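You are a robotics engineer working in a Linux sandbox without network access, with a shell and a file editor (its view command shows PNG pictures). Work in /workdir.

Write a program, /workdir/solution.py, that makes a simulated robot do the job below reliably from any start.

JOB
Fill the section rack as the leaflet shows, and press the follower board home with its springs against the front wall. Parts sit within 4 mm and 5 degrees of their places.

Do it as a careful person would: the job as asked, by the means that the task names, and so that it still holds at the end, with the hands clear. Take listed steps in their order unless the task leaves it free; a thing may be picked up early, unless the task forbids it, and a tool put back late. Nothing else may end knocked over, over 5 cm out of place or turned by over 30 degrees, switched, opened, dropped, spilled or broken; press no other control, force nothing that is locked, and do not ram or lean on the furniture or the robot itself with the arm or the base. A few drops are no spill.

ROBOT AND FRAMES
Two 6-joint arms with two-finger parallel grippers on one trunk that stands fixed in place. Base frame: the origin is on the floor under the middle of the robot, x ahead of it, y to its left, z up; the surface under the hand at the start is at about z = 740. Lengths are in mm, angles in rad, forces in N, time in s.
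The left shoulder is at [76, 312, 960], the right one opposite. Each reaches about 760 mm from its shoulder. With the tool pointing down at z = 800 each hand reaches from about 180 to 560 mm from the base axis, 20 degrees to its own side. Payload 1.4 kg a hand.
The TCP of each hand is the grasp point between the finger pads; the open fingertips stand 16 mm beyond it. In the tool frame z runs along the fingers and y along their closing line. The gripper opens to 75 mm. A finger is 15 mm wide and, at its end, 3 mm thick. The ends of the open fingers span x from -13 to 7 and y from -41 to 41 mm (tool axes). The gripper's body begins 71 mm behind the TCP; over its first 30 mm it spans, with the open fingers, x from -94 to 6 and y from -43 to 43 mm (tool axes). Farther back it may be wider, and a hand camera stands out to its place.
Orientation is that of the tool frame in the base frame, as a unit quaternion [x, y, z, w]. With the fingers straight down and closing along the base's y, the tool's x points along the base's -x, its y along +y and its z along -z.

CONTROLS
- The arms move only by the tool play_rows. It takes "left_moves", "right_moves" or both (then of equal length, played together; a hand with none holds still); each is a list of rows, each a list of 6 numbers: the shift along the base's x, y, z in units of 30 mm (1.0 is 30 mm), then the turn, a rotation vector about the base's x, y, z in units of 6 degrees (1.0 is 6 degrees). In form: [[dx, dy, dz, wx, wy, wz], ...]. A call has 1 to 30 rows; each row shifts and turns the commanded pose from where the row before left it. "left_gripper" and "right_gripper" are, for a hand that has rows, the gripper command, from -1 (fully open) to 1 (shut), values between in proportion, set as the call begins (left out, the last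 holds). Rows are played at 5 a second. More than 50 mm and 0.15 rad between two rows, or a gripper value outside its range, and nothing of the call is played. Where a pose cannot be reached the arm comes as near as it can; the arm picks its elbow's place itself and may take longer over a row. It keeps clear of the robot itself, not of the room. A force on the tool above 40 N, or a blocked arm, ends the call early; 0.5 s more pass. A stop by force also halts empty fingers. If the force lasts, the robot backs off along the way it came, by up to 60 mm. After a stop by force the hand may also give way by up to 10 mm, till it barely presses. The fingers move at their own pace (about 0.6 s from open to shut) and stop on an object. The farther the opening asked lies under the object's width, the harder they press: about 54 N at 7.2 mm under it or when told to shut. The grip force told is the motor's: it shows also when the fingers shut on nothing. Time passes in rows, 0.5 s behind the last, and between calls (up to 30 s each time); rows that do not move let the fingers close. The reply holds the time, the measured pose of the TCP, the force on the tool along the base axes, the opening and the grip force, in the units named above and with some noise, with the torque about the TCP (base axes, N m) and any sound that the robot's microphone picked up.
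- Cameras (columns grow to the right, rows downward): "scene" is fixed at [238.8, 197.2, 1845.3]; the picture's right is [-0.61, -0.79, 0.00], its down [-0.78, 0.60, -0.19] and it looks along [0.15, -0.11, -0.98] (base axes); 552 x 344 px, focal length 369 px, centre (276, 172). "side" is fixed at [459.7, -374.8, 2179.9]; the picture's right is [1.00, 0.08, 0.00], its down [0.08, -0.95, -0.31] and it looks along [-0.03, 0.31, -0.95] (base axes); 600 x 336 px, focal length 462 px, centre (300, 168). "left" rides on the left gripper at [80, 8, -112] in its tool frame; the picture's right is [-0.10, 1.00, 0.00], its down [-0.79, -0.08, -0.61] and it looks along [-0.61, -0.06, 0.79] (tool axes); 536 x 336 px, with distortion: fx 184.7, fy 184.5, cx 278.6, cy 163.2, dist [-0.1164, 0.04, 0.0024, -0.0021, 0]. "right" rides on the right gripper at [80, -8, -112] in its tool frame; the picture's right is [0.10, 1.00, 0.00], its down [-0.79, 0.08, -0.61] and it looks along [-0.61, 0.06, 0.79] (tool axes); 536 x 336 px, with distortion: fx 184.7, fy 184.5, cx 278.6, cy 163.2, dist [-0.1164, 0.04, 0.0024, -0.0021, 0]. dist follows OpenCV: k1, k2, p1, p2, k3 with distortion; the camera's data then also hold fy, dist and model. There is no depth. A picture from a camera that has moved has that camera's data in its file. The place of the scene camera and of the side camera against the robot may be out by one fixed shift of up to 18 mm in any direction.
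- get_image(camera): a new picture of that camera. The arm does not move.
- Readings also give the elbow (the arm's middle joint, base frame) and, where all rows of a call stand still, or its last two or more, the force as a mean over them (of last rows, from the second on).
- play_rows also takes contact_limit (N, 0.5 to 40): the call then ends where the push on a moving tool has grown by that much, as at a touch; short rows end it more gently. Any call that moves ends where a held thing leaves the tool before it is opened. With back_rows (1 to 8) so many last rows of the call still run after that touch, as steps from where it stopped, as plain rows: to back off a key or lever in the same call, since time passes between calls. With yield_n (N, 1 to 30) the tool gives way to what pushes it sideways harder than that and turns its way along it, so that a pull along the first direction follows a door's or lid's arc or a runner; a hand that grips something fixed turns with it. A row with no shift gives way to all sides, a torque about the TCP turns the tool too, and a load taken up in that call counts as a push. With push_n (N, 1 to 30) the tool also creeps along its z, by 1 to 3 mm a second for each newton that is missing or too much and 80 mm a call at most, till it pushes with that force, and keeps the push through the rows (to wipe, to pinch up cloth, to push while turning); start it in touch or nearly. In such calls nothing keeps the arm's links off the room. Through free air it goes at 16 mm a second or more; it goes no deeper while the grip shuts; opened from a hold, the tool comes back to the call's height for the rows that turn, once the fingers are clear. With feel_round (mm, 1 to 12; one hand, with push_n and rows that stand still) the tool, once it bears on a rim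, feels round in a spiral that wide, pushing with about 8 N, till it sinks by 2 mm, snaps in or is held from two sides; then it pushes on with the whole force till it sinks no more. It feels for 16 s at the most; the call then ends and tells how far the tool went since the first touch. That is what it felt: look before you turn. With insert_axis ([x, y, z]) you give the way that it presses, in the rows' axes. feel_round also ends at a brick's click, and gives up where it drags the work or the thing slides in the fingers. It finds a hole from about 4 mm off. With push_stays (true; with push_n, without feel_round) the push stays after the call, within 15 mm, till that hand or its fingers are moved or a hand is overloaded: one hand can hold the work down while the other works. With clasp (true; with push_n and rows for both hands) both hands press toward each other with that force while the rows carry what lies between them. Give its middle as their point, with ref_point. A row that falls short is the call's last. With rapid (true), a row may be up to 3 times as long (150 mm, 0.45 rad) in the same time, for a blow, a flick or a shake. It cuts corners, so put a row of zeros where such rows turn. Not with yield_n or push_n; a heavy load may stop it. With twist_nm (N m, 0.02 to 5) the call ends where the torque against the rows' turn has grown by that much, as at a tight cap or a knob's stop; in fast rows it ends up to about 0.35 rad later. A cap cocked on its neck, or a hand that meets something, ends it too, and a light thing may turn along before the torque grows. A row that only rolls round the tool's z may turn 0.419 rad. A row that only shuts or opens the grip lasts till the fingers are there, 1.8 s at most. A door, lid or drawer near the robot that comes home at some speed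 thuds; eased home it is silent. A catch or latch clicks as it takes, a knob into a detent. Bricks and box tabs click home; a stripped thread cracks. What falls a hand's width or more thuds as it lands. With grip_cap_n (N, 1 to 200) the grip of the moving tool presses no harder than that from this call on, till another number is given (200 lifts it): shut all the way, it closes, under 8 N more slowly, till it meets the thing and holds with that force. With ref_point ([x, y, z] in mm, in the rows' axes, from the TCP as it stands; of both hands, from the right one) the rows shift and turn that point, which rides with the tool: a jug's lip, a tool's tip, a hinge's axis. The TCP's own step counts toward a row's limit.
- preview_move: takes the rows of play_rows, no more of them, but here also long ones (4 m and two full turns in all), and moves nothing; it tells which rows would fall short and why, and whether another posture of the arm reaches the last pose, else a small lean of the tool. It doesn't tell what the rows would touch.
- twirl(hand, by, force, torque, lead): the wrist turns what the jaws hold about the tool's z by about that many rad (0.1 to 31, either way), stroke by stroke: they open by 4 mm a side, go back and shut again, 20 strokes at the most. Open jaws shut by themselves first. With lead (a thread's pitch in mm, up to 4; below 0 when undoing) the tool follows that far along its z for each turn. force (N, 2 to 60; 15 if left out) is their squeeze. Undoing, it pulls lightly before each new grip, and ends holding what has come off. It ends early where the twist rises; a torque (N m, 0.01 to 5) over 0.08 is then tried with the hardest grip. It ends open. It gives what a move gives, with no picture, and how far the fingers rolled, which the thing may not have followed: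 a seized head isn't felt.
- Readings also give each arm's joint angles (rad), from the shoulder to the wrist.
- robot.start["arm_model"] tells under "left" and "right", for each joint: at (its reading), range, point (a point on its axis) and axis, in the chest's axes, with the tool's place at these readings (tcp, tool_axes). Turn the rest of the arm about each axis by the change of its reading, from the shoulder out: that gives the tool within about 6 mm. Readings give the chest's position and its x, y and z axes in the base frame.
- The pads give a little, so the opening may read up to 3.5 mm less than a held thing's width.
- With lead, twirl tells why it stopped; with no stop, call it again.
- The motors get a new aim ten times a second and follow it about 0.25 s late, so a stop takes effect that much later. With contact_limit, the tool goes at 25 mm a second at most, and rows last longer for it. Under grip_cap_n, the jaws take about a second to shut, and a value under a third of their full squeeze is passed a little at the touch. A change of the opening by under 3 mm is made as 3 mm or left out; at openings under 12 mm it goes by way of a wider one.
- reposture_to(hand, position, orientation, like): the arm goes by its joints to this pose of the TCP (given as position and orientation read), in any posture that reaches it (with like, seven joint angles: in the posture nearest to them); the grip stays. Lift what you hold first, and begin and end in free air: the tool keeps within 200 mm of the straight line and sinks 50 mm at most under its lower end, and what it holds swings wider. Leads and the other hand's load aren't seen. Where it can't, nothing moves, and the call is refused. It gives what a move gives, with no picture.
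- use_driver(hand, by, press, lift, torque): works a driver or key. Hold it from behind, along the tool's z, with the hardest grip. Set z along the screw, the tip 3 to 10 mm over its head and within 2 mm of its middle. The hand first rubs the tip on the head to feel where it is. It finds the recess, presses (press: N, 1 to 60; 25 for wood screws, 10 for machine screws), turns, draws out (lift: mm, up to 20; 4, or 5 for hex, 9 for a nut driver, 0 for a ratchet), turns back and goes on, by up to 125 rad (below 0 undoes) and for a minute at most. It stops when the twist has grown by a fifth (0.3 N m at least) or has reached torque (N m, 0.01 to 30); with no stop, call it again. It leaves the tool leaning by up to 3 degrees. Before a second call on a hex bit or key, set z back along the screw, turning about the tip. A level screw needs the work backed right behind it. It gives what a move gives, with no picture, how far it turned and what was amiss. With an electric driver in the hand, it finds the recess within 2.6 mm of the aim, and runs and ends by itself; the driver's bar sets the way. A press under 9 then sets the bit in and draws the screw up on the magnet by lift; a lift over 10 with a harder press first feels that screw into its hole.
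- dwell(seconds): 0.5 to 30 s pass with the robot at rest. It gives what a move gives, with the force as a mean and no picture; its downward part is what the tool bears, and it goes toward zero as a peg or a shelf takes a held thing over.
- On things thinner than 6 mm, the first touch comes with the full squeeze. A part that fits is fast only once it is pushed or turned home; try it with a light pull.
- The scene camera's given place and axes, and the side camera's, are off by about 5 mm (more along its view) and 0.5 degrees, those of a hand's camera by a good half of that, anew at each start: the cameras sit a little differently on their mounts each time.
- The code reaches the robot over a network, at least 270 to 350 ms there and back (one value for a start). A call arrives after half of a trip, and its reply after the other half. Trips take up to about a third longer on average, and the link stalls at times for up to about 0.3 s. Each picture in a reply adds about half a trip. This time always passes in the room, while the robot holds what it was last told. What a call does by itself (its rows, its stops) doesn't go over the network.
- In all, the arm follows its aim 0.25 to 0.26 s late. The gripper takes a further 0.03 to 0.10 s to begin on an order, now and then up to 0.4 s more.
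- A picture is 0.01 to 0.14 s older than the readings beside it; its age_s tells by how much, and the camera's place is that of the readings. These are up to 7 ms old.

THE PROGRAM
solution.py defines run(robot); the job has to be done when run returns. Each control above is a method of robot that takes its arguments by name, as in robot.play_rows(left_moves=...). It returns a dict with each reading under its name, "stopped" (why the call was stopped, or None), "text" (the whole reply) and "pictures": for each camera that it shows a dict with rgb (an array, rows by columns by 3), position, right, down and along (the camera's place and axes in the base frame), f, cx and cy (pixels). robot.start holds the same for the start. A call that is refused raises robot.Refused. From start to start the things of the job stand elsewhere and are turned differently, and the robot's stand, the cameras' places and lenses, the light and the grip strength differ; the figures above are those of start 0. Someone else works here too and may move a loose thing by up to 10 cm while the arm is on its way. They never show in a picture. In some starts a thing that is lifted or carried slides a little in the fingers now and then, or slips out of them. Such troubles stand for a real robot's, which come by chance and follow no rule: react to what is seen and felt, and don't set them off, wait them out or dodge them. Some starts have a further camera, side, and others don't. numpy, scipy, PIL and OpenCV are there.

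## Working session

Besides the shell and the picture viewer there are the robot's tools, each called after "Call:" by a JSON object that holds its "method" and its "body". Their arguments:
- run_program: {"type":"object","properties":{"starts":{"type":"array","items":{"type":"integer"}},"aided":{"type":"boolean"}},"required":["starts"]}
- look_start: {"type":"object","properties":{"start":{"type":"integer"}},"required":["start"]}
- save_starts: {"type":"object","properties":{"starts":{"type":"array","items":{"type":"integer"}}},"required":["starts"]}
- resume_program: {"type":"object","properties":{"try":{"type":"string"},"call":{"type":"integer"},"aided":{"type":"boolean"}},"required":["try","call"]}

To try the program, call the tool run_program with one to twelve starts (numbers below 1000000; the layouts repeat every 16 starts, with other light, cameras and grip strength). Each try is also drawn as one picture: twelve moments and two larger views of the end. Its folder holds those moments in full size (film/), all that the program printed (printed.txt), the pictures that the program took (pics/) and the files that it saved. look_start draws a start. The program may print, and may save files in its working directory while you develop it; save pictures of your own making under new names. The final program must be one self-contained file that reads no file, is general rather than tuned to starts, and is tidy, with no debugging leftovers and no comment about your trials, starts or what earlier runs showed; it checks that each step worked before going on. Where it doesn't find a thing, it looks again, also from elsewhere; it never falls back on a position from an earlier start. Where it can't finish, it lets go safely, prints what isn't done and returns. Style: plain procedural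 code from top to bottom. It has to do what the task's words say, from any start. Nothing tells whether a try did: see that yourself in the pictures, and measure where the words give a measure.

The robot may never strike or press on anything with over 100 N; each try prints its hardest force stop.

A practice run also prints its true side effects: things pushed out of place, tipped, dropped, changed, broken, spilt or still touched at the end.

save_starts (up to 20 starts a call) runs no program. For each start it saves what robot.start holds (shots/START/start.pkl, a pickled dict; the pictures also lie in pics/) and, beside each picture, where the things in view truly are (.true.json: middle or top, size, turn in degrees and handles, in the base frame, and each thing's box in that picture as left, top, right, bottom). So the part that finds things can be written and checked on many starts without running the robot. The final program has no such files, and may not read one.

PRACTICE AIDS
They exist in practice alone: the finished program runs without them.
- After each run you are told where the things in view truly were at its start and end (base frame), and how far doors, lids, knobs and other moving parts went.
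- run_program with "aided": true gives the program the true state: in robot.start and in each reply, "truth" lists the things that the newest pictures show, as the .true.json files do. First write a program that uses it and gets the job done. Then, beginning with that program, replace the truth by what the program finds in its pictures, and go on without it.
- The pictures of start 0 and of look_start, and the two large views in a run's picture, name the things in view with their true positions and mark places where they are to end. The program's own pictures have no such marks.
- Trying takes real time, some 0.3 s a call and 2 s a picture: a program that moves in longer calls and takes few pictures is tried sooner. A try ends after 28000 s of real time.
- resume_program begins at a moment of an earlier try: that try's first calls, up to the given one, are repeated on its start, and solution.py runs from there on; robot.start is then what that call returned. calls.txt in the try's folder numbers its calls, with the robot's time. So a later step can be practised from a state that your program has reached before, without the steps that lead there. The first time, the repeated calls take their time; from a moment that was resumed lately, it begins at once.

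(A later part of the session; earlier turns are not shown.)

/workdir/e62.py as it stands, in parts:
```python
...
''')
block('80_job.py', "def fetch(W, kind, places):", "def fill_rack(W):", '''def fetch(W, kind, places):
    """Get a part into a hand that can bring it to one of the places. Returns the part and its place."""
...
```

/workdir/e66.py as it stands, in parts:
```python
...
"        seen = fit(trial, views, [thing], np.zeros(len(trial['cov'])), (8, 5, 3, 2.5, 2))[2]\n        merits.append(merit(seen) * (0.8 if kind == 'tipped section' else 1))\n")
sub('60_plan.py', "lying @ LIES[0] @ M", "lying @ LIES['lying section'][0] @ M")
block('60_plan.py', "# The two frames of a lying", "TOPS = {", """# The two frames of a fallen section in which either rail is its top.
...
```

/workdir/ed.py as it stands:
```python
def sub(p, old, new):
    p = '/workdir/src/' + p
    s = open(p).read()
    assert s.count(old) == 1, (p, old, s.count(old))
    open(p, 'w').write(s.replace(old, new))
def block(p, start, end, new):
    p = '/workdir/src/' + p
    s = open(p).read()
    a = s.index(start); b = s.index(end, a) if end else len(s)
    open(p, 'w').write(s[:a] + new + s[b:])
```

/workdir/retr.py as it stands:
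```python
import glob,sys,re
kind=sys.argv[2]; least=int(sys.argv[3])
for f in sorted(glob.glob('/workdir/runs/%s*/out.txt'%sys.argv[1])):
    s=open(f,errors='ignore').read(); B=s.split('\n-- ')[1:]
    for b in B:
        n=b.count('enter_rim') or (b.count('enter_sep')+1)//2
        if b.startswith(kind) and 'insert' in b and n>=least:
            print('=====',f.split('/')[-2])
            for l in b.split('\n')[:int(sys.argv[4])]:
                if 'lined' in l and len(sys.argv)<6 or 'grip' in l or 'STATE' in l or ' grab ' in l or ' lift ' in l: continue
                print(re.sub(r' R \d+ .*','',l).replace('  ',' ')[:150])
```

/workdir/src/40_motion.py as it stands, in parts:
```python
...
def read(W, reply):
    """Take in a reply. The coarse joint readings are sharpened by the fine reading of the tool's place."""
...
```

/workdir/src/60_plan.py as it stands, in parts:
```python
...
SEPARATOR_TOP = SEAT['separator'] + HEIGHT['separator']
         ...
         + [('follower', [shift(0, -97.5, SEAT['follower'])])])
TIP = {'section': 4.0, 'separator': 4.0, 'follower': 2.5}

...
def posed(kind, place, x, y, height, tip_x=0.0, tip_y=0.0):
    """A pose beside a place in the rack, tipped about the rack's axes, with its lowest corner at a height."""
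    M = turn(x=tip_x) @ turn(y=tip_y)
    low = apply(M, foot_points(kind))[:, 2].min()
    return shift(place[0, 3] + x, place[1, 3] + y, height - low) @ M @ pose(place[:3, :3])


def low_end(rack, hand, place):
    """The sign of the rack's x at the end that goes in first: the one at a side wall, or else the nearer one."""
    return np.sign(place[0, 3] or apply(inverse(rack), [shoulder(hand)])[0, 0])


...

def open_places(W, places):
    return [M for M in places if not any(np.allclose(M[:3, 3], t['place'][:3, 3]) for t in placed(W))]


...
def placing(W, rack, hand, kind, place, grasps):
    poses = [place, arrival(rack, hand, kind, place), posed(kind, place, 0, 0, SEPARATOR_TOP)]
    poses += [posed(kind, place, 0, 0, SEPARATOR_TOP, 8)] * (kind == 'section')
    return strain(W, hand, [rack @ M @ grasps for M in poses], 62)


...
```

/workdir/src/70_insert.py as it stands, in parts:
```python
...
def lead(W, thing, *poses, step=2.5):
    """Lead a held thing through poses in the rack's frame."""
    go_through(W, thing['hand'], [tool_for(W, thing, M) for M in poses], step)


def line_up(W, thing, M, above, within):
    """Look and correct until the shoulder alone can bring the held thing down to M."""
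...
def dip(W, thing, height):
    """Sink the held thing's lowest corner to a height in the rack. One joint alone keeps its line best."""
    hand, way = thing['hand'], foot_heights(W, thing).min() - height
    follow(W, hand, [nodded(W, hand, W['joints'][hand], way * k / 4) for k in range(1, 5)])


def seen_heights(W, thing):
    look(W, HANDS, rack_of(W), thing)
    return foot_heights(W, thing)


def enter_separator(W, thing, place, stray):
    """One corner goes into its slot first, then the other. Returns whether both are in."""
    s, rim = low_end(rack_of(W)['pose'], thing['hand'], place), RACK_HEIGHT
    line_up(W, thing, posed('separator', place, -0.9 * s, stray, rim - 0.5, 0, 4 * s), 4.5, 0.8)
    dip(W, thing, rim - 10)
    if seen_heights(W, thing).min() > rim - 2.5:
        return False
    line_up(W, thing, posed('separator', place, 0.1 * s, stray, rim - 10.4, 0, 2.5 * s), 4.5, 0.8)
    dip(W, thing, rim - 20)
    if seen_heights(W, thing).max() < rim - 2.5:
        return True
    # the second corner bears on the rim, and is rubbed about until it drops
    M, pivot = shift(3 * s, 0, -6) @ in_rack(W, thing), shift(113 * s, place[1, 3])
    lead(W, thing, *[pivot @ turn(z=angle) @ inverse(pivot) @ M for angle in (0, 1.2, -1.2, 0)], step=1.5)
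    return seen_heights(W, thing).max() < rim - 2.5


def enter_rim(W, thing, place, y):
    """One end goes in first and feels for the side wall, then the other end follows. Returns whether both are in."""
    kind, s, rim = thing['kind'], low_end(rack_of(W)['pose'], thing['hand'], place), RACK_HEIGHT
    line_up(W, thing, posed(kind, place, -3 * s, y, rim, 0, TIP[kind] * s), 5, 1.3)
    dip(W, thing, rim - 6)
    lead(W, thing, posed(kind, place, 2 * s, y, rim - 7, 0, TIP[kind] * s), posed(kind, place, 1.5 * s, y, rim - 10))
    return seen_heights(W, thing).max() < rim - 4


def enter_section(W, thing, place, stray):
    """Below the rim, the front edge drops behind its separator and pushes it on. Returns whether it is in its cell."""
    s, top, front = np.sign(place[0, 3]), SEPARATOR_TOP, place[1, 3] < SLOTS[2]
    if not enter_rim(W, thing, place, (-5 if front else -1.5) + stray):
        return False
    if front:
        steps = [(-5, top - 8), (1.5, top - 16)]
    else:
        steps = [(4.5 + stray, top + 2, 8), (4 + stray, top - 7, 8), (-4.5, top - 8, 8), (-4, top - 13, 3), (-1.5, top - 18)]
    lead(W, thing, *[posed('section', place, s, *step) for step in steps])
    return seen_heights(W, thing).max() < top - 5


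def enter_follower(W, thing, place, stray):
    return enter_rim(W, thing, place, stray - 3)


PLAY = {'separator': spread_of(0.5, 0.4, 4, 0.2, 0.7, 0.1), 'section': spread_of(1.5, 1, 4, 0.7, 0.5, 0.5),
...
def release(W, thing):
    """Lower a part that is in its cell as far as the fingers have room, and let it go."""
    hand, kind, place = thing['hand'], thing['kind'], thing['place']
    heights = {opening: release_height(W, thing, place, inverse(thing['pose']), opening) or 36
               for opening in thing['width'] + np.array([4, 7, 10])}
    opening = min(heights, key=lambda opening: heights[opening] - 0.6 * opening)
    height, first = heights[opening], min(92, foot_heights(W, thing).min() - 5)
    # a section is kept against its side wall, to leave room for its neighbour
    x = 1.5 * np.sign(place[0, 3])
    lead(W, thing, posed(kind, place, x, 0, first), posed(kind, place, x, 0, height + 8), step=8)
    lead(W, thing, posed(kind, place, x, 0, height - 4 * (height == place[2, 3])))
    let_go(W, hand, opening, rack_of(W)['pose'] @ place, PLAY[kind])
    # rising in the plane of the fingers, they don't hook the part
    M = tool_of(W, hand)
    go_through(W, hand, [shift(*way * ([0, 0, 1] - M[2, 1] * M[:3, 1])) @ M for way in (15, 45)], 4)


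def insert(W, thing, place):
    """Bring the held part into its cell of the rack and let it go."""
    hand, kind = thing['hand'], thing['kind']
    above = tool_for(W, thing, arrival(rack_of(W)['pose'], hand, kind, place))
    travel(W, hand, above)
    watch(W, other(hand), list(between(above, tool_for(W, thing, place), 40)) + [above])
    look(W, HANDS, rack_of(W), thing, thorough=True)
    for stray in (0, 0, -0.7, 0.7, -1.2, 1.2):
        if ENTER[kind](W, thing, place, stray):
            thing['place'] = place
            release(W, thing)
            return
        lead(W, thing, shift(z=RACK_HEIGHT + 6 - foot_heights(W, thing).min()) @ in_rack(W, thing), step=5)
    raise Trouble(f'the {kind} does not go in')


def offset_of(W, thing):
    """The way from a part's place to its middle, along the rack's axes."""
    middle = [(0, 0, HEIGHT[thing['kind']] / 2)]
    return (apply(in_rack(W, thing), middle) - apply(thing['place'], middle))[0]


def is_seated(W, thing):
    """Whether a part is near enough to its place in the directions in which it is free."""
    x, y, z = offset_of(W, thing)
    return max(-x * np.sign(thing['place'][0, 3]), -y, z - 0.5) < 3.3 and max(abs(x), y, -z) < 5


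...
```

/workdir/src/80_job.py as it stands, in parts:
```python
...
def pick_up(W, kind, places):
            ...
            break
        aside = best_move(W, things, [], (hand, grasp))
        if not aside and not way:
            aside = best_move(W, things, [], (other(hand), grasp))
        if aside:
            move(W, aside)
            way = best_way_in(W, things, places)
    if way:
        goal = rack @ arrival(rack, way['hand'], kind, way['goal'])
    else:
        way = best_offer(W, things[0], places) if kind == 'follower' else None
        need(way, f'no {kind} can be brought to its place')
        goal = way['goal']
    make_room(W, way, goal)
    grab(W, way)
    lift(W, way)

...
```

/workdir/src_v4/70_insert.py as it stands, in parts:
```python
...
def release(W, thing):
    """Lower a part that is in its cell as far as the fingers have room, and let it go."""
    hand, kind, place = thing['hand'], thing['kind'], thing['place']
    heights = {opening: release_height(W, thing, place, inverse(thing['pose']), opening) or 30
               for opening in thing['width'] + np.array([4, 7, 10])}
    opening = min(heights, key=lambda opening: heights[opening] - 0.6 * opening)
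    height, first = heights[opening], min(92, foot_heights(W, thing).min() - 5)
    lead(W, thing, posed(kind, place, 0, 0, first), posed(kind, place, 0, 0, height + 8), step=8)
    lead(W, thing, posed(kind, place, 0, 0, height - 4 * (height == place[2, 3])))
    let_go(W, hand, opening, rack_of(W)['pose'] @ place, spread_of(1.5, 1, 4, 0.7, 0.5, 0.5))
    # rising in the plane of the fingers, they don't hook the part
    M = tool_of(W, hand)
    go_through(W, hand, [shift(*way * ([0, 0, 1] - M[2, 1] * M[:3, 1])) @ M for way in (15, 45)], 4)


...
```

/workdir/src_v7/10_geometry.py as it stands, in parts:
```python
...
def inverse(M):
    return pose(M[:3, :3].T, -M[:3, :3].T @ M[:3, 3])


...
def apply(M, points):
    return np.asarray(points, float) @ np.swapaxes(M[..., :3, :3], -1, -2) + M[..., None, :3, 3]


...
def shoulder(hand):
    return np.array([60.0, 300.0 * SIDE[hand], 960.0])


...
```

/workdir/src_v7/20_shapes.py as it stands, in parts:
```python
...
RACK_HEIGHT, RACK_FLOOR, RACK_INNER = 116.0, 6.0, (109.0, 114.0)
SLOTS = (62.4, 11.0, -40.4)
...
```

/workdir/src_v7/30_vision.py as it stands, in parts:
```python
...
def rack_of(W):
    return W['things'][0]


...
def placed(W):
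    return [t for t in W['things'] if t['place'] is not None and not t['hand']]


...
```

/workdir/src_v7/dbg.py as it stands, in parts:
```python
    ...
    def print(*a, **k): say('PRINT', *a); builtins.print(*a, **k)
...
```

```bash
cd /workdir && python3 retr.py '049_start120' sec 3 32 | cut -c1-150; python3 retr.py '049_start112' sec 3 32 | cut -c1-150; grep -h -B3 -A4 -e '-> \[0\. 0\.\]' runs/049*/out.txt | grep -v 'STATE\|grip\|lined' | sed 's/ R [0-9].*//' | cut -c1-150
```

```text
===== 049_start120
section 9 at [237. 212.] left cost 1.6 G [ 7.  0. 105.6] [ -0. 30. 180.] -> [-54. -66.] 0 t 1662.8
 100 insert  81/71 c [-60. -63.3 204.3] z 147.9..152.7 rot [ 1. -2.1 0.5] T [-59. -61.8 205. ] tilt 3 foot 147
 101 line_up  80/72 c [-55.5 -72. 178.5] z 121.7..127.5 rot [ 0.5 -2.8 0.3] T [-54.7 -70.3 179. ] tilt 4 foot 121
 102 enter_rim 81/70 c [-54.1 -71.3 166.3] z 111.9..112.8 rot [-0. -0.4 -0.1] T [-53.8 -70.2 167. ] tilt 2 foot 111
 103 enter_rim 81/74 c [-54.1 -71.3 166.7] z 112.6..112.8 rot [-0.  0.1 -0.2] T [-53.8 -70.2 167. ] tilt 1 foot 112
 104 enter_rim 82/71 c [-56.5 -70.1 166.4] z 111.9..113.0 rot [ 0.5 -0.3 -0.1] T [-55.9 -69.5 167. ] tilt 2 foot 111
 105 enter_rim 82/73 c [-56.1 -71. 167.2] z 112.6..113.8 rot [-0.  0.6 0. ] T [-55.9 -69.5 168. ] tilt 0 foot 113
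 106 line_up  80/70 c [-56.6 -71.9 179.1] z 122.0..128.4 rot [-0. -3.4 0.2] T [-55.7 -70.4 180. ] tilt 4 foot 121
 107 enter_rim 82/72 c [-56.1 -72.6 167.4] z 112.5..114.4 rot [ 0.2 0.9 -0. ] T [-54.6 -71.3 168. ] tilt 1 foot 114
 108 line_up  81/73 c [-56. -69.4 177.3] z 120.1..126.6 rot [-0.1 -3.4 0.1] T [-55. -68.3 178. ] tilt 5 foot 119
 109 enter_rim 82/72 c [-55.6 -69.3 167.2] z 112.9..113.5 rot [ 0.  0.4 -0. ] T [-55. -68.3 168. ] tilt 1 foot 113
PRINT Taking a fresh look, since the section does not go in.
stock 9 views rac(371,-33,172) sec(51,1,-1) fol(424,-362,-180)
  l dq [-0.1 0.8 -0.1 -0.7 -0.7 2.4] sag [ 0.4 -0.2 0.5] base [-3.8 3.1 0.9 0. -0.  0. ] mount [-2.2 1.1 -3.9] [ 0.3 -0.2 0.1]
  r dq [-0.  0.8 -0.4 2. -0.3 -3.2] sag [0.5 0.1 0.2] base [ 4.9 0.5 -4.2 -0. -0. -0. ] mount [ 0.6 1.1 -1.1] [-0.2 -0.2 0. ]
 110 set_down 79 c [ 175. -224.1 182.9] z 127.8..130.0 rot [-1.8 -1.7 76.6] T [ 176. -224.7 183. ] tilt 2 foot 127
 111 set_down 81 c [ 169.8 -224.7  63.7] z 9.1..10.4 rot [-1. -0.5 77.3] T [ 170.9 -224.4  63. ] tilt 1 foot 7
   let go c [ 169.3 -223.2  55.9] z 0.4..3.7 rot [-2.6 -2.5 77.4] open 55
 112 set_down 72 c [ 171.7 -223.4  53.5] z -0.7..-0.3 rot [ 0.1 0.2 76.7] T [ 170.9 -224.4  54. ] tilt 0 foot 0
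 113 seat_part 81/81 c [ 51. -67.9 59.6] z 4.7..6.5 rot [-0.3 -0.8 -1.8] T [ 50.9 -67.6 60. ] tilt 0 foot 6
===== 049_start120
section 9 at [233. 213.] left cost 1.6 G [ -0.5  0. 105.6] [ -0. 30. 180.] -> [-54. -66.] 0 t 1957.4
 116 insert  83/71 c [-60.3 -61.5 199.5] z 142.8..148.4 rot [ 0.4 -2.8 -0.4] T [-59.1 -60.8 200. ] tilt 4 foot 142
 117 line_up  82/70 c [-56.1 -70.8 178.5] z 121.4..127.8 rot [-0.2 -3.3 0.4] T [-55.9 -69.5 179. ] tilt 4 foot 121
 118 enter_rim 82/69 c [-56.3 -69.7 167.3] z 112.9..113.6 rot [-0.  0.4 -0.1] T [-56. -68.5 167. ] tilt 1 foot 112
 119 line_up  82/73 c [-55.3 -69.2 179.1] z 121.8..128.6 rot [ 0. -3.6 -0. ] T [-55. -68.3 179. ] tilt 5 foot 121
 120 enter_rim 82/70 c [-55.5 -69.8 167.4] z 112.9..113.8 rot [ 0.3 0.3 -0.2] T [-55.9 -69.5 168. ] tilt 1 foot 113
 121 enter_rim 83/71 c [-55.6 -70.8 167.1] z 112.7..113.5 rot [-0.  0.4 -0.2] T [-54.9 -69.3 168. ] tilt 1 foot 113
 122 enter_rim 81/69 c [-55.6 -68.5 167. ] z 112.8..113.3 rot [ 0.  0.3 -0.1] T [-55.2 -67.3 167. ] tilt 1 foot 113
 123 line_up  82/75 c [-54.7 -73.5 178.2] z 122.2..126.3 rot [ 0.6 -1.9 0.1] T [-54.5 -72.3 178. ] tilt 3 foot 121
 124 enter_rim 82/72 c [-55.7 -70.2 167.2] z 112.8..113.5 rot [ 0.2 0.3 -0.2] T [-55.9 -69.5 167. ] tilt 1 foot 113
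 125 line_up  83/68 c [-57. -70.1 175.4] z 118.8..124.1 rot [-0.8 -2.5 0.4] T [-56. -68.5 176. ] tilt 4 foot 118
 126 enter_rim 81/67 c [-55.9 -66.5 167.3] z 112.8..113.9 rot [-0.2 0.5 -0.3] T [-55.6 -64.4 168. ] tilt 1 foot 113
PRINT Taking a fresh look, since the section does not go in.
stock 9 views rac(371,-33,172) sec(53,1,-1) fol(424,-362,-180)
  l dq [-0.1 0.8 -0.1 -0.6 -0.6 2.4] sag [ 0.4 -0.1 0.5] base [-3.8 3.  1.  0. -0.  0. ] mount [-2.1 1. -3.8] [ 0.3 -0.2 0.1]
  r dq [-0.  0.8 -0.4 2. -0.3 -3.3] sag [0.5 0.1 0.2] base [ 4.9 0.5 -4.3 -0. -0. -0. ] mount [ 0.6 1.1 -1.1] [-0.2 -0.2 0. ]
 127 set_down 81 c [ 170.7 -224.6 186.7] z 132.3..133.0 rot [-0.7 -0.5 75.9] T [ 171.9 -224.3 186. ] tilt 1 foot 131
 128 set_down 82 c [ 166. -224.8  67.9] z 13.5..14.3 rot [ 0.1 0.4 76.3] T [ 166.8 -224.  67. ] tilt 1 foot 12
   let go c [ 174.4 -226.8  55.7] z 0.4..3.2 rot [-2.1 -2.1 76.9] open 55
 129 set_down 76 c [ 175.8 -227.3  53.7] z -0.4..-0.1 rot [ 0.  0.2 76.2] T [ 176.4 -227.7  54. ] tilt 0 foot 0
 130 seat_part 81/84 c [ 50.8 -68.2 59.6] z 4.6..6.5 rot [-0.4 -0.9 -1.9] T [ 50.9 -67.6 60. ] tilt 0 foot 6
===== 049_start112
section 7 at [ 471. -140.] left cost 4.5 G [-12.8 -0.7 102.8] [-174.3  29.5 -168.5] -> [ 54. -66.] 0 t 1560.2
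  98 insert  78/64 c [ 59.8 -60.3 188.6] z 130.0..139.4 rot [1. 4.5 1.2] T [ 56.1 -60. 189. ] tilt 6 foot 130
  99 line_up  79/68 c [ 54.5 -71.2 180.4] z 122.8..130.3 rot [-0.6 3.7 -0.2] T [ 51.3 -72.1 181. ] tilt 5 foot 122
 100 enter_rim 80/66 c [ 55.6 -69.9 165.7] z 110.9..112.6 rot [0.1 0.9 0.4] T [ 53.2 -70.1 166. ] tilt 2 foot 111
 101 line_up  80/67 c [ 54.9 -70.4 177.7] z 121.3..126.3 rot [-1.6 1.9 0.2] T [ 52.2 -71.1 179. ] tilt 3 foot 121
 102 enter_rim 81/64 c [ 55.3 -68.4 166.3] z 111.8..112.8 rot [-0.4 0.4 -0.1] T [ 52.2 -69.1 167. ] tilt 1 foot 111
 103 line_up  79/65 c [ 53.7 -71.9 178.8] z 122.1..127.8 rot [-1.4 2.4 0.2] T [ 50.3 -73.1 180. ] tilt 4 foot 122
 104 enter_rim 79/66 c [ 55.9 -68.8 166.2] z 112.1..112.2 rot [-0.  0.  0.4] T [ 53.2 -69.1 167. ] tilt 1 foot 112
 105 line_up  80/69 c [ 53.5 -70.4 178. ] z 121.2..127.0 rot [-1.8 2.3 0. ] T [ 51.2 -71.1 179. ] tilt 4 foot 121
 106 enter_rim 79/63 c [ 55.2 -68.8 159.7] z 105.4..106.0 rot [0.2 0.2 0.5] T [ 53.2 -70.1 160. ] tilt 1 foot 105
 107 enter_sec 81/64 c [ 55.4 -65.8 142.4] z 87.9..88.8 rot [-0.5 0.2 -0.4] T [ 53.2 -66.1 144. ] tilt 1 foot 89
   let go c [ 54.7 -66.2 69.4] z 15.3..15.5 rot [ 0.1 0.1 -0.1] open 43
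 108 seat_part 77/78/75 c [ 56.1 -65.8 59.3] z 5.1..5.6 rot [-0.3 0.1 0.6] T [ 52.1 -65.1 60. ] tilt 0 foot 6
   48 enter_sec 84/66 c [-54.9  35.2 138.7] z 84.7..84.8 rot [-0.   0.  -0.2] T [-55.6  36.  140. ] tilt 0 foot 85
      let go c [-54.   35.8  72. ] z 17.4..18.7 rot [-0.4 -0.5 -0.1] open 49
   49 seat_part 86/86 c [-51.   35.7  58.8] z 4.5..5.1 rot [-0.   0.3 -0.3] T [-51.6  36.1  60. ] tilt 0 foot 6
-- section 5 at [381.  93.] right cost 1.4 G [ -0.8  -0.8 111. ] [178.2   9.8 169.8] -> [0. 0.] 0 t 906.8
   50 grab      83 c [-50.9  35.7  58.6] z 4.3..5.0 rot [-0.1  0.3  0.1] T [-51.6  36.1  60. ] tilt 0 foot 6
   51 lift      59 c [-51.4  35.6  83.7] z 28.4..31.1 rot [-0.7  1.1 -0.1] T [-51.6  36.1  84. ] tilt 1 foot 30
      let go c [-53.3  36.   59.1] z 4.8..5.4 rot [-0.  -0.3 -0. ] open 43
--
   65 enter_sec 80/61 c [-54.1 -16.3 136. ] z 80.9..83.2 rot [-0.2  1.2 -0.2] T [-54.7 -16.  137. ] tilt 1 foot 82
      let go c [-53.2 -15.9  73.6] z 19.2..20.1 rot [-0.1 -0.4 -0.4] open 46
   66 seat_part 77/82 c [-49.1 -16.1  58.9] z 4.3..5.5 rot [-0.4  0.4 -0.4] T [-50.7 -14.9  60. ] tilt 0 foot 6
-- section 1 at [381.  41.] left cost 10.0 G [  0.    0.  114.5] [180.   0. 180.] -> [0. 0.] 0 t 1175.0
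   67 grab      77 c [-49.4 -16.2  58.8] z 4.2..5.3 rot [-0.4  0.4 -0.3] T [-50.7 -14.9  60. ] tilt 0 foot 6
   68 lift      73 c [-53.6 -11.6  85.3] z 29.7..32.9 rot [ 1.7  0.9 -0.6] T [-52.8 -12.9  85. ] tilt 0 foot 31
      let go c [-54.7 -13.7  67.6] z 13.2..14.1 rot [ 0.2 -0.4 -0.2] open 49
--
   31 enter_sec 84/66 c [-53.9  86.5 141.9] z 87.3..88.5 rot [ 0.5 -0.4 -0.3] T [-54.  86. 142.] tilt 2 foot 86
      let go c [-54.6  88.   83.9] z 29.8..30.1 rot [ 0.2 -0.1 -0.2] open 49
   32 seat_part 81/88 c [-48.6  88.5  59.3] z 4.9..5.7 rot [ 0.2 -0.3 -0.1] T [-50.  88.  60.] tilt 0 foot 6
-- section 1 at [499. 176.] left cost 10.0 G [  0.    0.  114.5] [ -0.   0. 180.] -> [0. 0.] 0 t 549.1
   33 grab      86 c [-49.1  88.4  59.1] z 4.8..5.4 rot [ 0.  -0.3  0.2] T [-50.  88.  60.] tilt 0 foot 6
   34 lift      83 c [-49.   88.   85.1] z 30.3..31.9 rot [0.7 0.5 0. ] T [-50.  88.  86.] tilt 1 foot 32
      let go c [-55.4  88.5  68.3] z 14.1..14.4 rot [ 0.2  0.1 -0.1] open 43
--
   41 enter_sec 86/60 c [ 55.4  86.8 138.4] z 83.4..85.5 rot [ 0.6 -0.8 -0. ] T [ 54.5  86.4 139. ] tilt 0 foot 85
      let go c [54.8 87.6 75.1] z 20.8..21.3 rot [0.2 0.2 0.1] open 43
   42 seat_part 84/85 c [51.  88.1 58.3] z 3.8..4.9 rot [ 0.3 -0.4 -0. ] T [51.3 88.  60. ] tilt 0 foot 6
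-- section 4 at [ 309. -112.] right cost 10.0 G [  0.    0.  114.5] [ -0.   0. 180.] -> [0. 0.] 0 t 838.7
   43 grab      82 c [50.8 88.  58.2] z 3.8..4.6 rot [ 0.3 -0.3 -0.2] T [51.3 88.  60. ] tilt 0 foot 6
   44 lift      83 c [51.9 88.3 83.5] z 28.6..30.5 rot [ 1.7  0.2 -0. ] T [52.4 87.1 85. ] tilt 1 foot 30
      let go c [55.6 88.2 66.8] z 12.6..12.9 rot [ 0.2 -0.   0.1] open 43
--
   58 enter_sec 82/61 c [ 54.5  36.  139.6] z 85.5..85.7 rot [0.1 0.  0.2] T [ 54.4  36.9 140. ] tilt 1 foot 86
      let go c [54.2 36.  72.3] z 17.9..18.6 rot [-0.2  0.3  0.2] open 49
   59 seat_part 79/86 c [48.5 36.  58.1] z 3.5..4.6 rot [ 0.4 -0.4  0.1] T [49.4 36.2 60. ] tilt 0 foot 6
-- section 9 at [318. -61.] right cost 0.3 G [  0.    0.5 112.8] [  0.   0. 175.] -> [0. 0.] 0 t 1064.5
   60 grab      76 c [48.7 35.8 58. ] z 3.6..4.4 rot [ 0.1 -0.4 -0. ] T [49.4 36.2 60. ] tilt 0 foot 6
TROUBLE the fingers have missed the section in run>work>fill_rack>seat_parts>grab
PRINT Taking a fresh look, since the fingers have missed the section.
--
   r dq [-0.   0.8 -0.4  2.  -0.3 -3.2] sag [ 0.5 -0.   0.2] base [ 4.5  0.4 -4.2 -0.  -0.  -0. ] mount [ 0.4  1.2 -1.1] [-0.2 -0.1  0. ]
   61 seat_part 80/84 c [49.1 36.1 58.3] z 3.7..4.8 rot [ 0.2 -0.5  0.1] T [49.4 36.2 60. ] tilt 0 foot 6
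-- section 6 at [318. -60.] right cost 0.0 G [  0.    0.  114.5] [ -0.   0. 180.] -> [0. 0.] 0 t 1245.3
   62 grab      80 c [49.3 36.6 58.2] z 3.7..4.8 rot [ 0.2 -0.5 -0. ] T [49.4 36.2 60. ] tilt 0 foot 6
   63 lift      81 c [50.3 37.5 85. ] z 30.4..31.6 rot [ 0.7  0.3 -0. ] T [50.3 37.4 86. ] tilt 0 foot 32
      let go c [55.  36.5 62.2] z 8.0..8.5 rot [-0.   0.3  0. ] open 49
--
      let go c [ 174.4 -226.8   55.7] z 0.4..3.2 rot [-2.1 -2.1 76.9] open 55
  129 set_down  76 c [ 175.8 -227.3   53.7] z -0.4..-0.1 rot [ 0.   0.2 76.2] T [ 176.4 -227.7   54. ] tilt 0 foot 0
  130 seat_part 81/84 c [ 50.8 -68.2  59.6] z 4.6..6.5 rot [-0.4 -0.9 -1.9] T [ 50.9 -67.6  60. ] tilt 0 foot 6
-- section 11 at [330.  43.] left cost 0.0 G [  0.    0.  114.5] [ -0.   0. 180.] -> [0. 0.] 0 t 2233.9
  131 grab      80 c [ 51.  -68.4  59.6] z 4.6..6.5 rot [-0.4 -0.9 -2.3] T [ 50.9 -67.6  60. ] tilt 0 foot 6
  132 lift      78 c [ 49.8 -68.9  84.4] z 29.6..31.3 rot [ 0.7  0.6 -2.3] T [ 50.  -68.7  85. ] tilt 0 foot 31
      let go c [ 54.5 -65.5  65.6] z 11.3..12.0 rot [-0.1  0.3  0. ] open 49
--
   59 enter_sec 79/71 c [ 53.4 -16.3 140.1] z 85.6..86.6 rot [-0.3  0.4  0.3] T [ 53.5 -14.6 141. ] tilt 1 foot 85
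      let go c [ 54.1 -13.8  73.7] z 19.2..20.3 rot [0.2 0.5 0.3] open 43
   60 seat_part 80/81 c [ 50.2 -14.1  58.9] z 4.5..5.3 rot [-0.3 -0.4  0.2] T [ 50.7 -13.2  60. ] tilt 0 foot 6
-- section 5 at [373. -46.] right cost 0.2 G [ -1.4   0.  114.4] [ -0. -10. 180.] -> [0. 0.] 0 t 938.2
   61 grab      88 c [ 50.6 -14.2  58.6] z 4.1..5.1 rot [-0.3 -0.4  0.4] T [ 50.7 -13.2  60. ] tilt 0 foot 6
   62 lift      79 c [ 49.3 -13.8  85. ] z 30.9..31.1 rot [-0.   0.1  0.1] T [ 49.7 -13.   86. ] tilt 0 foot 32
      let go c [ 54.5 -14.3  62.5] z 8.2..8.7 rot [0.1 0.2 0. ] open 49
--
   76 enter_sec 79/67 c [ 54.6 -66.3 141.8] z 87.3..88.3 rot [-0.3 -0.4  0.3] T [ 55.4 -65.4 142. ] tilt 1 foot 87
      let go c [ 53.8 -66.2  71.7] z 17.4..17.9 rot [-0.2  0.1  0.3] open 43
   77 seat_part 79/79 c [ 53.4 -88.3  59.7] z 5.7..5.7 rot [-0.1 -0.   0.5] T [ 55.4 -87.6  60. ] tilt 0 foot 6
-- section 8 at [301. -60.] right cost 10.0 G [  0.    0.  114.5] [ -0.   0. 180.] -> [0. 0.] 0 t 1146.4
   78 grab      75 c [ 53.7 -88.5  59.3] z 5.1..5.6 rot [-0.  -0.3 -0.3] T [ 55.4 -87.6  60. ] tilt 0 foot 6
   79 lift      71 c [ 54.6 -86.5  84.2] z 29.4..31.0 rot [-0.2 -0.7 -0.2] T [ 55.5 -86.6  86. ] tilt 1 foot 31
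      let go c [ 53.6 -65.3  60.7] z 6.1..7.3 rot [0.2 0.5 0.1] open 49
--
      let go c [-212.   -61.7   53.3] z -1.2..-0.2 rot [-1.   0.   7.7] open 55
   44 set_down  84 c [-214.1  -62.2   53.8] z -0.3..-0.2 rot [ 0.  -0.   8.3] T [-214.1  -60.3   54. ] tilt 0 foot 0
   45 seat_part 85/82 c [-49.2  87.9  59.3] z 4.7..6.0 rot [ 0.5 -0.5 -0.8] T [-49.5  88.9  60. ] tilt 0 foot 6
-- section 1 at [497. 180.] left cost 10.0 G [  0.    0.  114.5] [ -0.   0. 180.] -> [0. 0.] 0 t 859.4
   46 grab      81 c [-50.   88.2  59.3] z 4.7..5.8 rot [ 0.3 -0.4  0.8] T [-49.5  88.9  60. ] tilt 0 foot 6
   47 lift      76 c [-50.5  88.   89.4] z 34.4..36.3 rot [ 1.2 -0.5  0.1] T [-49.5  88.9  90. ] tilt 1 foot 36
      let go c [-55.   88.5  72.5] z 18.3..18.8 rot [ 0.4 -0.   0.1] open 43
```

```bash
cd /workdir && cat > t62.py <<'EOF'
import glob,re,sys,numpy as np
num=r'-?\d+\.?\d*'
for run in sys.argv[1:]:
  rows=[]
  for f in sorted(glob.glob('runs/%s_start*/out.txt'%run)):
    seen=set()
    for b in open(f,errors='ignore').read().split('\n-- ')[1:]:
        if not b.startswith('section') or 'let go' not in b or 'seat_part' not in b or 'TROUBLE' in b or 'set_down' in b: continue
        L=b.split('\n'); i=[k for k,l in enumerate(L) if 'let go' in l][0]
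        g=[float(x) for x in re.findall(num,L[i].replace('..',' '))]
        s=[l for l in L[i:] if 'seat_part' in l][0]
        if ' T [' not in s: continue
        T=[float(x) for x in re.findall(num,s.split(' T [')[1])][:3]
        row=round(g[1]/51.4+0.3); first=row not in seen; seen.add(row)
        if not first or np.sign(T[0])!=np.sign(g[0]): continue
        G=[float(x) for x in re.findall(num,L[0].split(' G ')[1])]
        sg=np.sign(g[0])
        rows.append((g[3],g[-1],abs(g[0]),g[6]*sg,G[4],abs(T[0]),row))
  rows=np.array(sorted(rows)); print(run,'h open x_est tilt lean x_true row'); 
  for r in rows: print('  ',' '.join('%6.1f'%x for x in r),'<<' if r[5]<52.6 else '')
EOF
python3 t62.py 049 043
```

```text
049 h open x_est tilt lean x_true row
      6.6   49.0   54.5    0.2  -10.0   53.8    1.0 
     15.2   49.0   54.8    0.1   15.0   55.0   -1.0 
     16.7   43.0   54.0    0.4    0.0   52.6    1.0 
     16.7   49.0   54.4    0.2   15.0   54.9   -1.0 
     16.9   49.0   55.4    0.3   10.0   55.1    0.0 
     17.4   43.0   53.8    0.1    5.0   55.4   -1.0 
     17.4   49.0   54.0    0.5    5.0   51.6    1.0 <<
     17.5   49.0   56.0    0.1   15.0   55.1   -1.0 
     17.6   49.0   54.2    0.3    5.0   51.9   -1.0 <<
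     17.9   49.0   54.2    0.3    5.0   49.4    1.0 <<
     17.9   49.0   55.0    0.2   10.0   53.0    1.0 
     18.1   49.0   55.0    0.4    0.0   54.0   -1.0 
     18.5   49.0   55.4    0.2   15.0   55.0    0.0 
     18.7   43.0   54.3    0.1   10.0   54.7    1.0 
     19.1   49.0   55.5    0.6    0.0   54.8   -1.0 
     19.2   43.0   54.1    0.5    0.0   50.7    0.0 <<
     19.2   46.0   53.2    0.4   19.9   50.7    0.0 <<
     19.2   49.0   55.1    0.1    0.0   55.0    1.0 
     19.7   49.0   53.5    0.4    5.0   54.0    0.0 
     19.7   49.0   54.4    0.5    5.0   53.5    0.0 
     20.5   49.0   54.0    0.3   10.0   53.4    0.0 
     20.8   43.0   54.8    0.2    0.0   51.3    2.0 <<
     21.7   43.0   53.5    0.6    0.0   51.5    2.0 <<
     21.7   49.0   55.3    0.2    0.0   54.3    1.0 
     21.8   49.0   54.2    0.3   19.9   53.4   -1.0 
     22.2   43.0   55.8   -0.1  -15.0   54.0    2.0 
     24.9   43.0   54.5    0.1  -19.9   51.5    2.0 <<
     24.9   49.0   54.4    0.3   15.0   53.3    0.0 
     27.8   49.0   54.9   -0.1  -10.0   53.0    2.0 
     29.8   49.0   54.6    0.1  -19.9   50.0    2.0 <<
     30.4   49.0   54.8    0.0  -10.0   53.0    2.0 
     32.0   49.0   54.5    0.1   14.9   55.0    2.0 
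043 h open x_est tilt lean x_true row
      4.3   43.0   55.7    0.3    0.0   54.3    1.0 
      4.5   43.0   55.6    0.2   -5.0   54.6    1.0 
      4.6   49.0   55.8    0.2  -10.0   54.5   -1.0 
      7.6   49.0   56.0   -0.0    0.0   55.0   -1.0 
      8.1   49.0   54.1    0.3    0.0   53.2   -1.0 
      8.3   49.0   54.0    0.2   19.9   54.9   -1.0 
      8.5   49.0   55.1    0.3   10.0   55.3    0.0 
      8.6   49.0   53.5    0.5   10.0   52.3   -1.0 <<
      8.7   49.0   54.6    0.0   15.0   54.0    0.0 
      8.7   49.0   54.9    0.3  -10.0   54.1    0.0 
      9.2   49.0   53.3    0.5    0.0   52.0    0.0 <<
      9.2   49.0   55.1    0.3  -10.0   54.3    1.0 
      9.3   43.0   54.7    0.1    0.0   55.0    0.0 
      9.4   49.0   54.2    0.5    5.0   53.1    0.0 
      9.8   49.0   54.9    0.2   15.0   54.3    0.0 
      9.9   49.0   54.8    0.3    5.0   54.0    1.0 
     10.0   43.0   55.5    0.0    0.0   55.0    1.0 
     10.7   49.0   55.1    0.2   20.0   55.0   -1.0 
     10.8   49.0   55.2    0.1  -19.9   54.3   -1.0 
     11.0   49.0   54.5    0.3   10.0   54.6    1.0 
     11.1   49.0   55.4    0.0  -10.0   55.2    0.0 
     11.9   49.0   54.9    0.2    5.0   52.0   -1.0 <<
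     11.9   49.0   55.2    0.0   -5.0   55.3    1.0 
     12.0   49.0   53.7    0.1    0.0   52.4    1.0 <<
     12.3   49.0   55.4    0.2   10.0   54.0    0.0 
     12.5   49.0   54.6    0.2   20.0   55.5    0.0 
     12.8   49.0   54.3    0.2   10.0   54.8    1.0 
     13.0   43.0   53.5    0.3  -15.0   54.5    2.0 
     13.1   49.0   54.7    0.1   20.0   54.8   -1.0 
     13.3   43.0   54.3    0.5    5.0   51.9    2.0 <<
     14.0   43.0   55.1    0.0  -14.9   56.0    2.0 
     14.3   43.0   54.0    0.2  -14.9   54.0    2.0 
     14.7   49.0   54.1    0.6    5.0   53.8   -1.0 
     15.0   49.0   53.3    0.5    5.0   53.0    0.0 
     15.1   49.0   55.3    0.2    0.0   54.5    1.0 
     15.4   49.0   54.7    0.0   25.0   49.5   -1.0 <<
     15.6   43.0   54.0    0.2  -14.9   54.5    2.0 
     15.7   49.0   53.0    0.3  -14.8   55.2    2.0 
     15.8   43.0   52.3    0.4  -14.9   53.9    2.0 
     16.7   43.0   55.3   -0.2  -10.0   54.0    2.0 
     16.8   49.0   55.6    0.3    5.0   54.0    1.0 
     18.0   49.0   54.9    0.3   10.0   55.1    2.0 
     19.2   49.0   54.7    0.4    5.0   54.0    2.0 
     20.7   49.0   55.8   -0.1  -10.0   54.4    2.0 
     22.1   49.0   54.8    0.2   24.9   53.8    2.0 
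```

```bash
cd /workdir && python3 - <<'EOF'
from ed import *
block('60_plan.py', "def low_end(", "def open_places(", '''def neighbours(W, place):
    return [t for t in placed(W) if t['place'][1, 3] == place[1, 3] and t['place'][0, 3] != place[0, 3]]


def low_end(W, hand, place):
    """The sign of the rack's x at the end that goes in first: the one at a neighbour, or at a side wall, or the nearer one."""
    x = -place[0, 3] if neighbours(W, place) else place[0, 3]
    return np.sign(x or apply(inverse(rack_of(W)['pose']), [shoulder(hand)])[0, 0])


def arrival(W, hand, kind, place):
    return posed(kind, place, 0, 0, RACK_HEIGHT + 20, 0, TIP[kind] * low_end(W, hand, place))


''')
sub('60_plan.py', "TIP = {'section': 4.0,", "TIP = {'section': 5.0,")
sub('60_plan.py', "arrival(rack, hand, kind, place), posed", "arrival(W, hand, kind, place), posed")
sub('70_insert.py', "s, rim = low_end(rack_of(W)['pose'], thing['hand'], place), RACK_HEIGHT\n    line_up(W, thing, posed('sep", "s, rim = low_end(W, thing['hand'], place), RACK_HEIGHT\n    line_up(W, thing, posed('sep")
block('70_insert.py', "def enter_rim(", "def enter_follower(", '''def enter_rim(W, thing, place, y):
    """One end goes in first and feels for the side wall, or pushes a neighbour to it; then the other end follows.

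    Returns whether both are in."""
    kind, s, rim = thing['kind'], low_end(W, thing['hand'], place), RACK_HEIGHT
    clear = max([3] + [4 - s * offset_of(W, t)[0] for t in neighbours(W, place)])
    line_up(W, thing, posed(kind, place, -clear * s, y, rim, 0, TIP[kind] * s), 5, 1.3)
    dip(W, thing, rim - 7)
    lead(W, thing, posed(kind, place, 2.5 * s, y, rim - 7.5, 0, TIP[kind] * s), posed(kind, place, 2 * s, y, rim - 10))
    return seen_heights(W, thing).max() < rim - 4


def enter_section(W, thing, place, stray):
    """Below the rim, the front edge drops behind its separator and pushes it on. Returns whether it is in its cell."""
    top, front = SEPARATOR_TOP, place[1, 3] < SLOTS[2]
    if not enter_rim(W, thing, place, (-5 if front else -1.5) + stray):
        return False
    if front:
        steps = [(-5, top - 8), (1.5, top - 16)]
    else:
        steps = [(4.5 + stray, top + 2, 8), (4 + stray, top - 7, 8), (-4.5, top - 8, 8), (-4, top - 13, 3), (-1.5, top - 18)]
    lead(W, thing, *[posed('section', place, 0, *step) for step in steps])
    return seen_heights(W, thing).max() < top - 5


''')
sub('70_insert.py', """    # a section is kept against its side wall, to leave room for its neighbour
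    x = 1.5 * np.sign(place[0, 3])
    lead(W, thing, posed(kind, place, x, 0, first), posed(kind, place, x, 0, height + 8), step=8)
    lead(W, thing, posed(kind, place, x, 0, height - 4 * (height == place[2, 3])))
""", """    lead(W, thing, posed(kind, place, 0, 0, first), posed(kind, place, 0, 0, height + 8), step=8)
    lead(W, thing, posed(kind, place, 0, 0, height - 4 * (height == place[2, 3])))
""")
sub('70_insert.py', "arrival(rack_of(W)['pose'], hand, kind, place)", "arrival(W, hand, kind, place)")
sub('70_insert.py', '''    """Whether a part is near enough to its place in the directions in which it is free."""
    x, y, z = offset_of(W, thing)
    return max(-x * np.sign(thing['place'][0, 3]), -y, z - 0.5) < 3.3 and max(abs(x), y, -z) < 5
''', '''    """Whether a part is near enough to its place where it is free. Along its row it is put right by its neighbour."""
    x, y, z = offset_of(W, thing)
    return max(-y, z - 0.5) < 3.3 and max(y, -z) < 5 and abs(x) < 12
''')
sub('80_job.py', "arrival(rack, way['hand'], kind, way['goal'])", "arrival(W, way['hand'], kind, way['goal'])")
EOF
grep -n 'arrival\|low_end' src/*.py; python3 retr.py '04[349]_start*' sep 4 40 | cut -c1-140
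```

```text
src/60_plan.py:75:def low_end(W, hand, place):
src/60_plan.py:81:def arrival(W, hand, kind, place):
src/60_plan.py:82:    return posed(kind, place, 0, 0, RACK_HEIGHT + 20, 0, TIP[kind] * low_end(W, hand, place))
src/60_plan.py:105:    poses = [place, arrival(W, hand, kind, place), posed(kind, place, 0, 0, SEPARATOR_TOP)]
src/70_insert.py:50:    s, rim = low_end(W, thing['hand'], place), RACK_HEIGHT
src/70_insert.py:69:    kind, s, rim = thing['kind'], low_end(W, thing['hand'], place), RACK_HEIGHT
src/70_insert.py:117:    above = tool_for(W, thing, arrival(W, hand, kind, place))
src/80_job.py:81:        goal = rack @ arrival(W, way['hand'], kind, way['goal'])
===== 043_start133
separator 12 at [366. 440.] left cost 0.0 G [ 0.  0. 82.5] [180.  0. 180.] -> [ 0. -40.] 0 t 303.8
  17 insert  75/71 c [ -0.4 -38.5 191.1] z 138.3..156.3 rot [ 0.4 -4.6 -0.6] T [ 3. -39. 190.] tilt 5 foot 136
  18 line_up  79/89 c [ -1.5 -39.4 169. ] z 114.6..135.8 rot [ 0.7 -5.4 0.1] T [ 1. -40. 170.] tilt 5 foot 116
  19 enter_sep 77/75 c [ -4.3 -40.5 161. ] z 109.7..124.5 rot [ 0.6 -3.7 0.1] T [ -2. -40. 162.] tilt 3 foot 112
  20 enter_sep 79/76 c [ -1.5 -41. 155.8] z 106.2..117.6 rot [ 0.7 -2.9 -0.1] T [ 1. -41. 156.] tilt 2 foot 109
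  21 enter_sep 78/77 c [ -2.3 -40.5 153.8] z 102.9..116.8 rot [ 0.9 -3.5 -0.3] T [ 0. -41. 155.] tilt 3 foot 106
  22 enter_sep 77/76 c [ -3. -41.5 163.7] z 114.0..125.4 rot [-0.5 -2.9 -0.1] T [ -1. -42. 165.] tilt 2 foot 116
  23 enter_sep 75/82 c [ -2.9 -40.2 163.5] z 114.0..125.1 rot [-2.1 -2.8 0.1] T [ 0. -40. 164.] tilt 3 foot 116
  24 enter_sep 75/78 c [ -3.4 -38.9 156.6] z 109.1..116.3 rot [-2.4 -1.8 -0.2] T [ -1. -39. 158.] tilt 3 foot 111
  25 enter_sep 77/82 c [ -3.9 -38.6 145.4] z 98.8..104.1 rot [-2.5 -1.3 -0.1] T [ -2. -39. 147.] tilt 3 foot 100
   let go c [ -0.6 -40.1 58.7] z 14.3..15.1 rot [-0.2 0.2 -0.1] open 12
  26 seat_part 79/72 c [ 0. -41.1 61.2] z 17.2..17.3 rot [ 0.1 0. -0.1] T [ 1. -41. 60.] tilt 0 foot 16
===== 044_start139
separator 12 at [420. 462.] left cost 0.0 G [ 0.  0. 82.5] [180.  0. 180.] -> [ 0. -40.] 0 t 540.8
  24 insert  81/65 c [ -2.8 -41.8 187. ] z 135.6..150.6 rot [-0.3 -3.8 -0.2] T [ -1.4 -41. 186. ] tilt 4 foot 134
  25 line_up  81/64 c [ -0.2 -39.6 171.3] z 116.2..138.9 rot [ 0.4 -5.8 -0.1] T [ -1.4 -39. 171. ] tilt 5 foot 117
  26 enter_sep 82/65 c [ -2. -40.6 159.3] z 107.9..123.0 rot [-0.5 -3.8 0.1] T [ -3.4 -38.9 159. ] tilt 3 foot 110
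  27 enter_sep 82/68 c [ -2.8 -39.5 154. ] z 103.0..117.3 rot [-0.3 -3.6 0.4] T [ -3.3 -37.9 154. ] tilt 3 foot 103
  28 enter_sep 83/67 c [ -3.3 -39.6 152. ] z 99.1..117.3 rot [ 0.2 -4.6 0.5] T [ -3.4 -38.9 152. ] tilt 4 foot 100
  29 enter_sep 81/62 c [ -2. -40. 157.2] z 105.9..120.7 rot [-1.7 -3.7 -0. ] T [ -3.4 -38.9 157. ] tilt 3 foot 108
  30 enter_sep 81/64 c [ -2.9 -39. 152.7] z 101.2..116.4 rot [-1.7 -3.8 0.2] T [ -3.3 -37.9 153. ] tilt 4 foot 101
  31 enter_sep 80/66 c [ -3. -38.6 151.2] z 97.1..117.6 rot [-1.5 -5.2 0.3] T [ -4.3 -37.9 151. ] tilt 5 foot 98
  32 enter_sep 77/64 c [ -1.2 -39.3 158.6] z 108.4..121.1 rot [-3.2 -3.2 0.1] T [ -3.3 -37.9 158. ] tilt 4 foot 109
  33 enter_sep 79/66 c [ -0.1 -39.6 144.9] z 97.0..105.0 rot [-3.3 -2. -0.2] T [ -2.3 -37.9 144. ] tilt 3 foot 97
   let go c [ 1.5 -40.2 61.2] z 16.9..17.4 rot [ 0.2 -0.1 -0.1] open 12
  34 seat_part 80/74 c [ -0. -40.7 60.7] z 16.7..16.8 rot [ 0. -0. -0.] T [ -1.4 -40.  60. ] tilt 0 foot 16
===== 044_start140
separator 12 at [532. 276.] left cost 0.5 G [-24.  0.  82.6] [180. 15. 180.] -> [ 0. -40.] 0 t 542.6
  22 insert  83/67 c [ -2.2 -42. 186.8] z 138.1..147.6 rot [ 0. -2.4 -0.5] T [ 0.1 -42.1 186. ] tilt 2 foot 138
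  23 line_up  82/75 c [ -2.5 -39.5 171.6] z 119.1..136.3 rot [ 0.4 -4.4 0. ] T [ -0.7 -39. 171. ] tilt 4 foot 120
  24 enter_sep 80/80 c [ -2.7 -40. 158.7] z 108.4..121.1 rot [-0.5 -3.2 0. ] T [ -0.8 -40. 159. ] tilt 3 foot 110
  25 enter_sep 79/73 c [ -0.9 -40.3 155.2] z 105.3..117.3 rot [-0.2 -3. -0.1] T [ 0.2 -40.1 155. ] tilt 2 foot 107
  26 enter_sep 79/72 c [ -0.2 -40.5 153.8] z 102.4..117.4 rot [ 0. -3.8 -0.5] T [ 1.2 -40.2 154. ] tilt 3 foot 104
  27 enter_sep 82/80 c [ -1.4 -39.4 159.4] z 109.4..121.4 rot [-1.2 -3.  0. ] T [ 0.2 -40.1 160. ] tilt 3 foot 111
  28 enter_sep 80/78 c [ -1.5 -39.1 154.8] z 105.2..116.5 rot [-1.4 -2.8 -0. ] T [ 0.3 -39.1 155. ] tilt 3 foot 107
  29 enter_sep 80/72 c [ -1.4 -38.8 153.1] z 102.0..116.4 rot [-1.3 -3.6 -0.1] T [ 0.3 -39.1 154. ] tilt 3 foot 104
  30 enter_sep 81/79 c [ -2.7 -39.1 155.7] z 106.6..116.9 rot [-1.7 -2.6 0.1] T [ -1.7 -39. 156. ] tilt 3 foot 108
  31 enter_sep 81/77 c [ -0.5 -39.2 155.1] z 106.3..116.0 rot [-1.2 -2.4 -0.2] T [ 1.2 -40.2 156. ] tilt 2 foot 108
  32 enter_sep 81/70 c [ 0.9 -38. 153.8] z 102.4..117.5 rot [-0.9 -3.8 -0.4] T [ 2.3 -38.3 154. ] tilt 3 foot 104
  33 enter_sep 80/81 c [ -2. -38.9 157.4] z 108.4..118.5 rot [-2.2 -2.5 -0. ] T [ -0.7 -39. 158. ] tilt 3 foot 111
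  34 enter_sep 80/75 c [ -2.2 -38.3 145.8] z 100.2..103.5 rot [-2.6 -0.8 0.1] T [ -0.7 -39. 147. ] tilt 3 foot 101
   let go c [ -0.5 -40.1 59.2] z 15.0..15.3 rot [ 0.1 0.1 -0. ] open 12
  35 seat_part 79/64 c [ -0.4 -40.6 61.9] z 17.1..18.6 rot [-0. -0.4 -0.1] T [ 1.2 -40.2 60. ] tilt 0 foot 16
===== 049_start120
separator 10 at [422. 356.] left cost 1.3 G [-23.3  0.  82.9] [180. 25. 180.] -> [ 0. 62.] 180 t 172.1
  5 insert  81/69 c [ 2.7 62.9 193.3] z 141.1..157.7 rot [ 0.5 4.2 -0.1] T [ 1.3 62.8 194. ] tilt 4 foot 142
  6 line_up  80/80 c [ 2.5 63.9 171.8] z 120.3..135.6 rot [ 0.5 3.9 -0.2] T [ 2.1 63.9 172. ] tilt 4 foot 120
  7 enter_sep 79/78 c [ 2.6 61.9 161.8] z 110.6..125.2 rot [-0.7 3.7 -0.1] T [ 1.4 61.8 162. ] tilt 4 foot 111
  8 enter_sep 80/82 c [ 1.  62.6 154.3] z 105.5..115.2 rot [-0.2 2.4 -0.3] T [ 0.3 62.6 155. ] tilt 3 foot 106
  9 enter_sep 81/83 c [ 0.5 63.1 152.2] z 101.3..115.1 rot [ 0.  3.5 -0.5] T [ 0.1 63.6 153. ] tilt 4 foot 102
  10 enter_sep 79/77 c [ 3.4 61.4 161.7] z 111.1..124.6 rot [-0.3 3.4 -0.1] T [ 2.4 61.9 162. ] tilt 4 foot 111
  11 enter_sep 81/79 c [ 1.  61.8 153.5] z 103.9..115.2 rot [0.1 2.9 0.1] T [ -0.6 61.5 154. ] tilt 3 foot 104
  12 enter_sep 80/81 c [ 1.1 62.3 151.2] z 99.4..115.2 rot [ 0.3 4. -0.1] T [ -0.7 62.5 152. ] tilt 4 foot 100
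  13 enter_sep 79/76 c [ 3.3 61.9 157.2] z 106.9..119.6 rot [-1.2 3.2 0. ] T [ 2.4 61.9 158. ] tilt 3 foot 107
  14 enter_sep 80/82 c [ 1.1 62.2 153.8] z 104.4..115.3 rot [-0.7 2.8 0.1] T [ -0.7 62.5 154. ] tilt 3 foot 105
  15 enter_sep 80/82 c [ -0.2 61.4 150.8] z 98.4..115.4 rot [-0.7 4.3 0.2] T [ 0.4 61.7 152. ] tilt 4 foot 100
  16 enter_sep 80/75 c [ 2.6 63.3 156. ] z 106.8..117.3 rot [-1.5 2.7 -0.1] T [ 2.3 62.9 157. ] tilt 3 foot 107
  17 enter_sep 77/80 c [ 2.5 63.4 148.9] z 100.4..109.6 rot [-1.8 2.3 -0.1] T [ 2.1 63.9 150. ] tilt 3 foot 101
   let go c [ 0.2 63.1 59.2] z 15.2..15.2 rot [ 0.1 -0. -0.1] open 12
  18 seat_part 75/74 c [ 0. 62.7 58.7] z 14.7..14.7 rot [ 0.  0. -0.1] T [-0.7 62.5 60. ] tilt 0 foot 16
```

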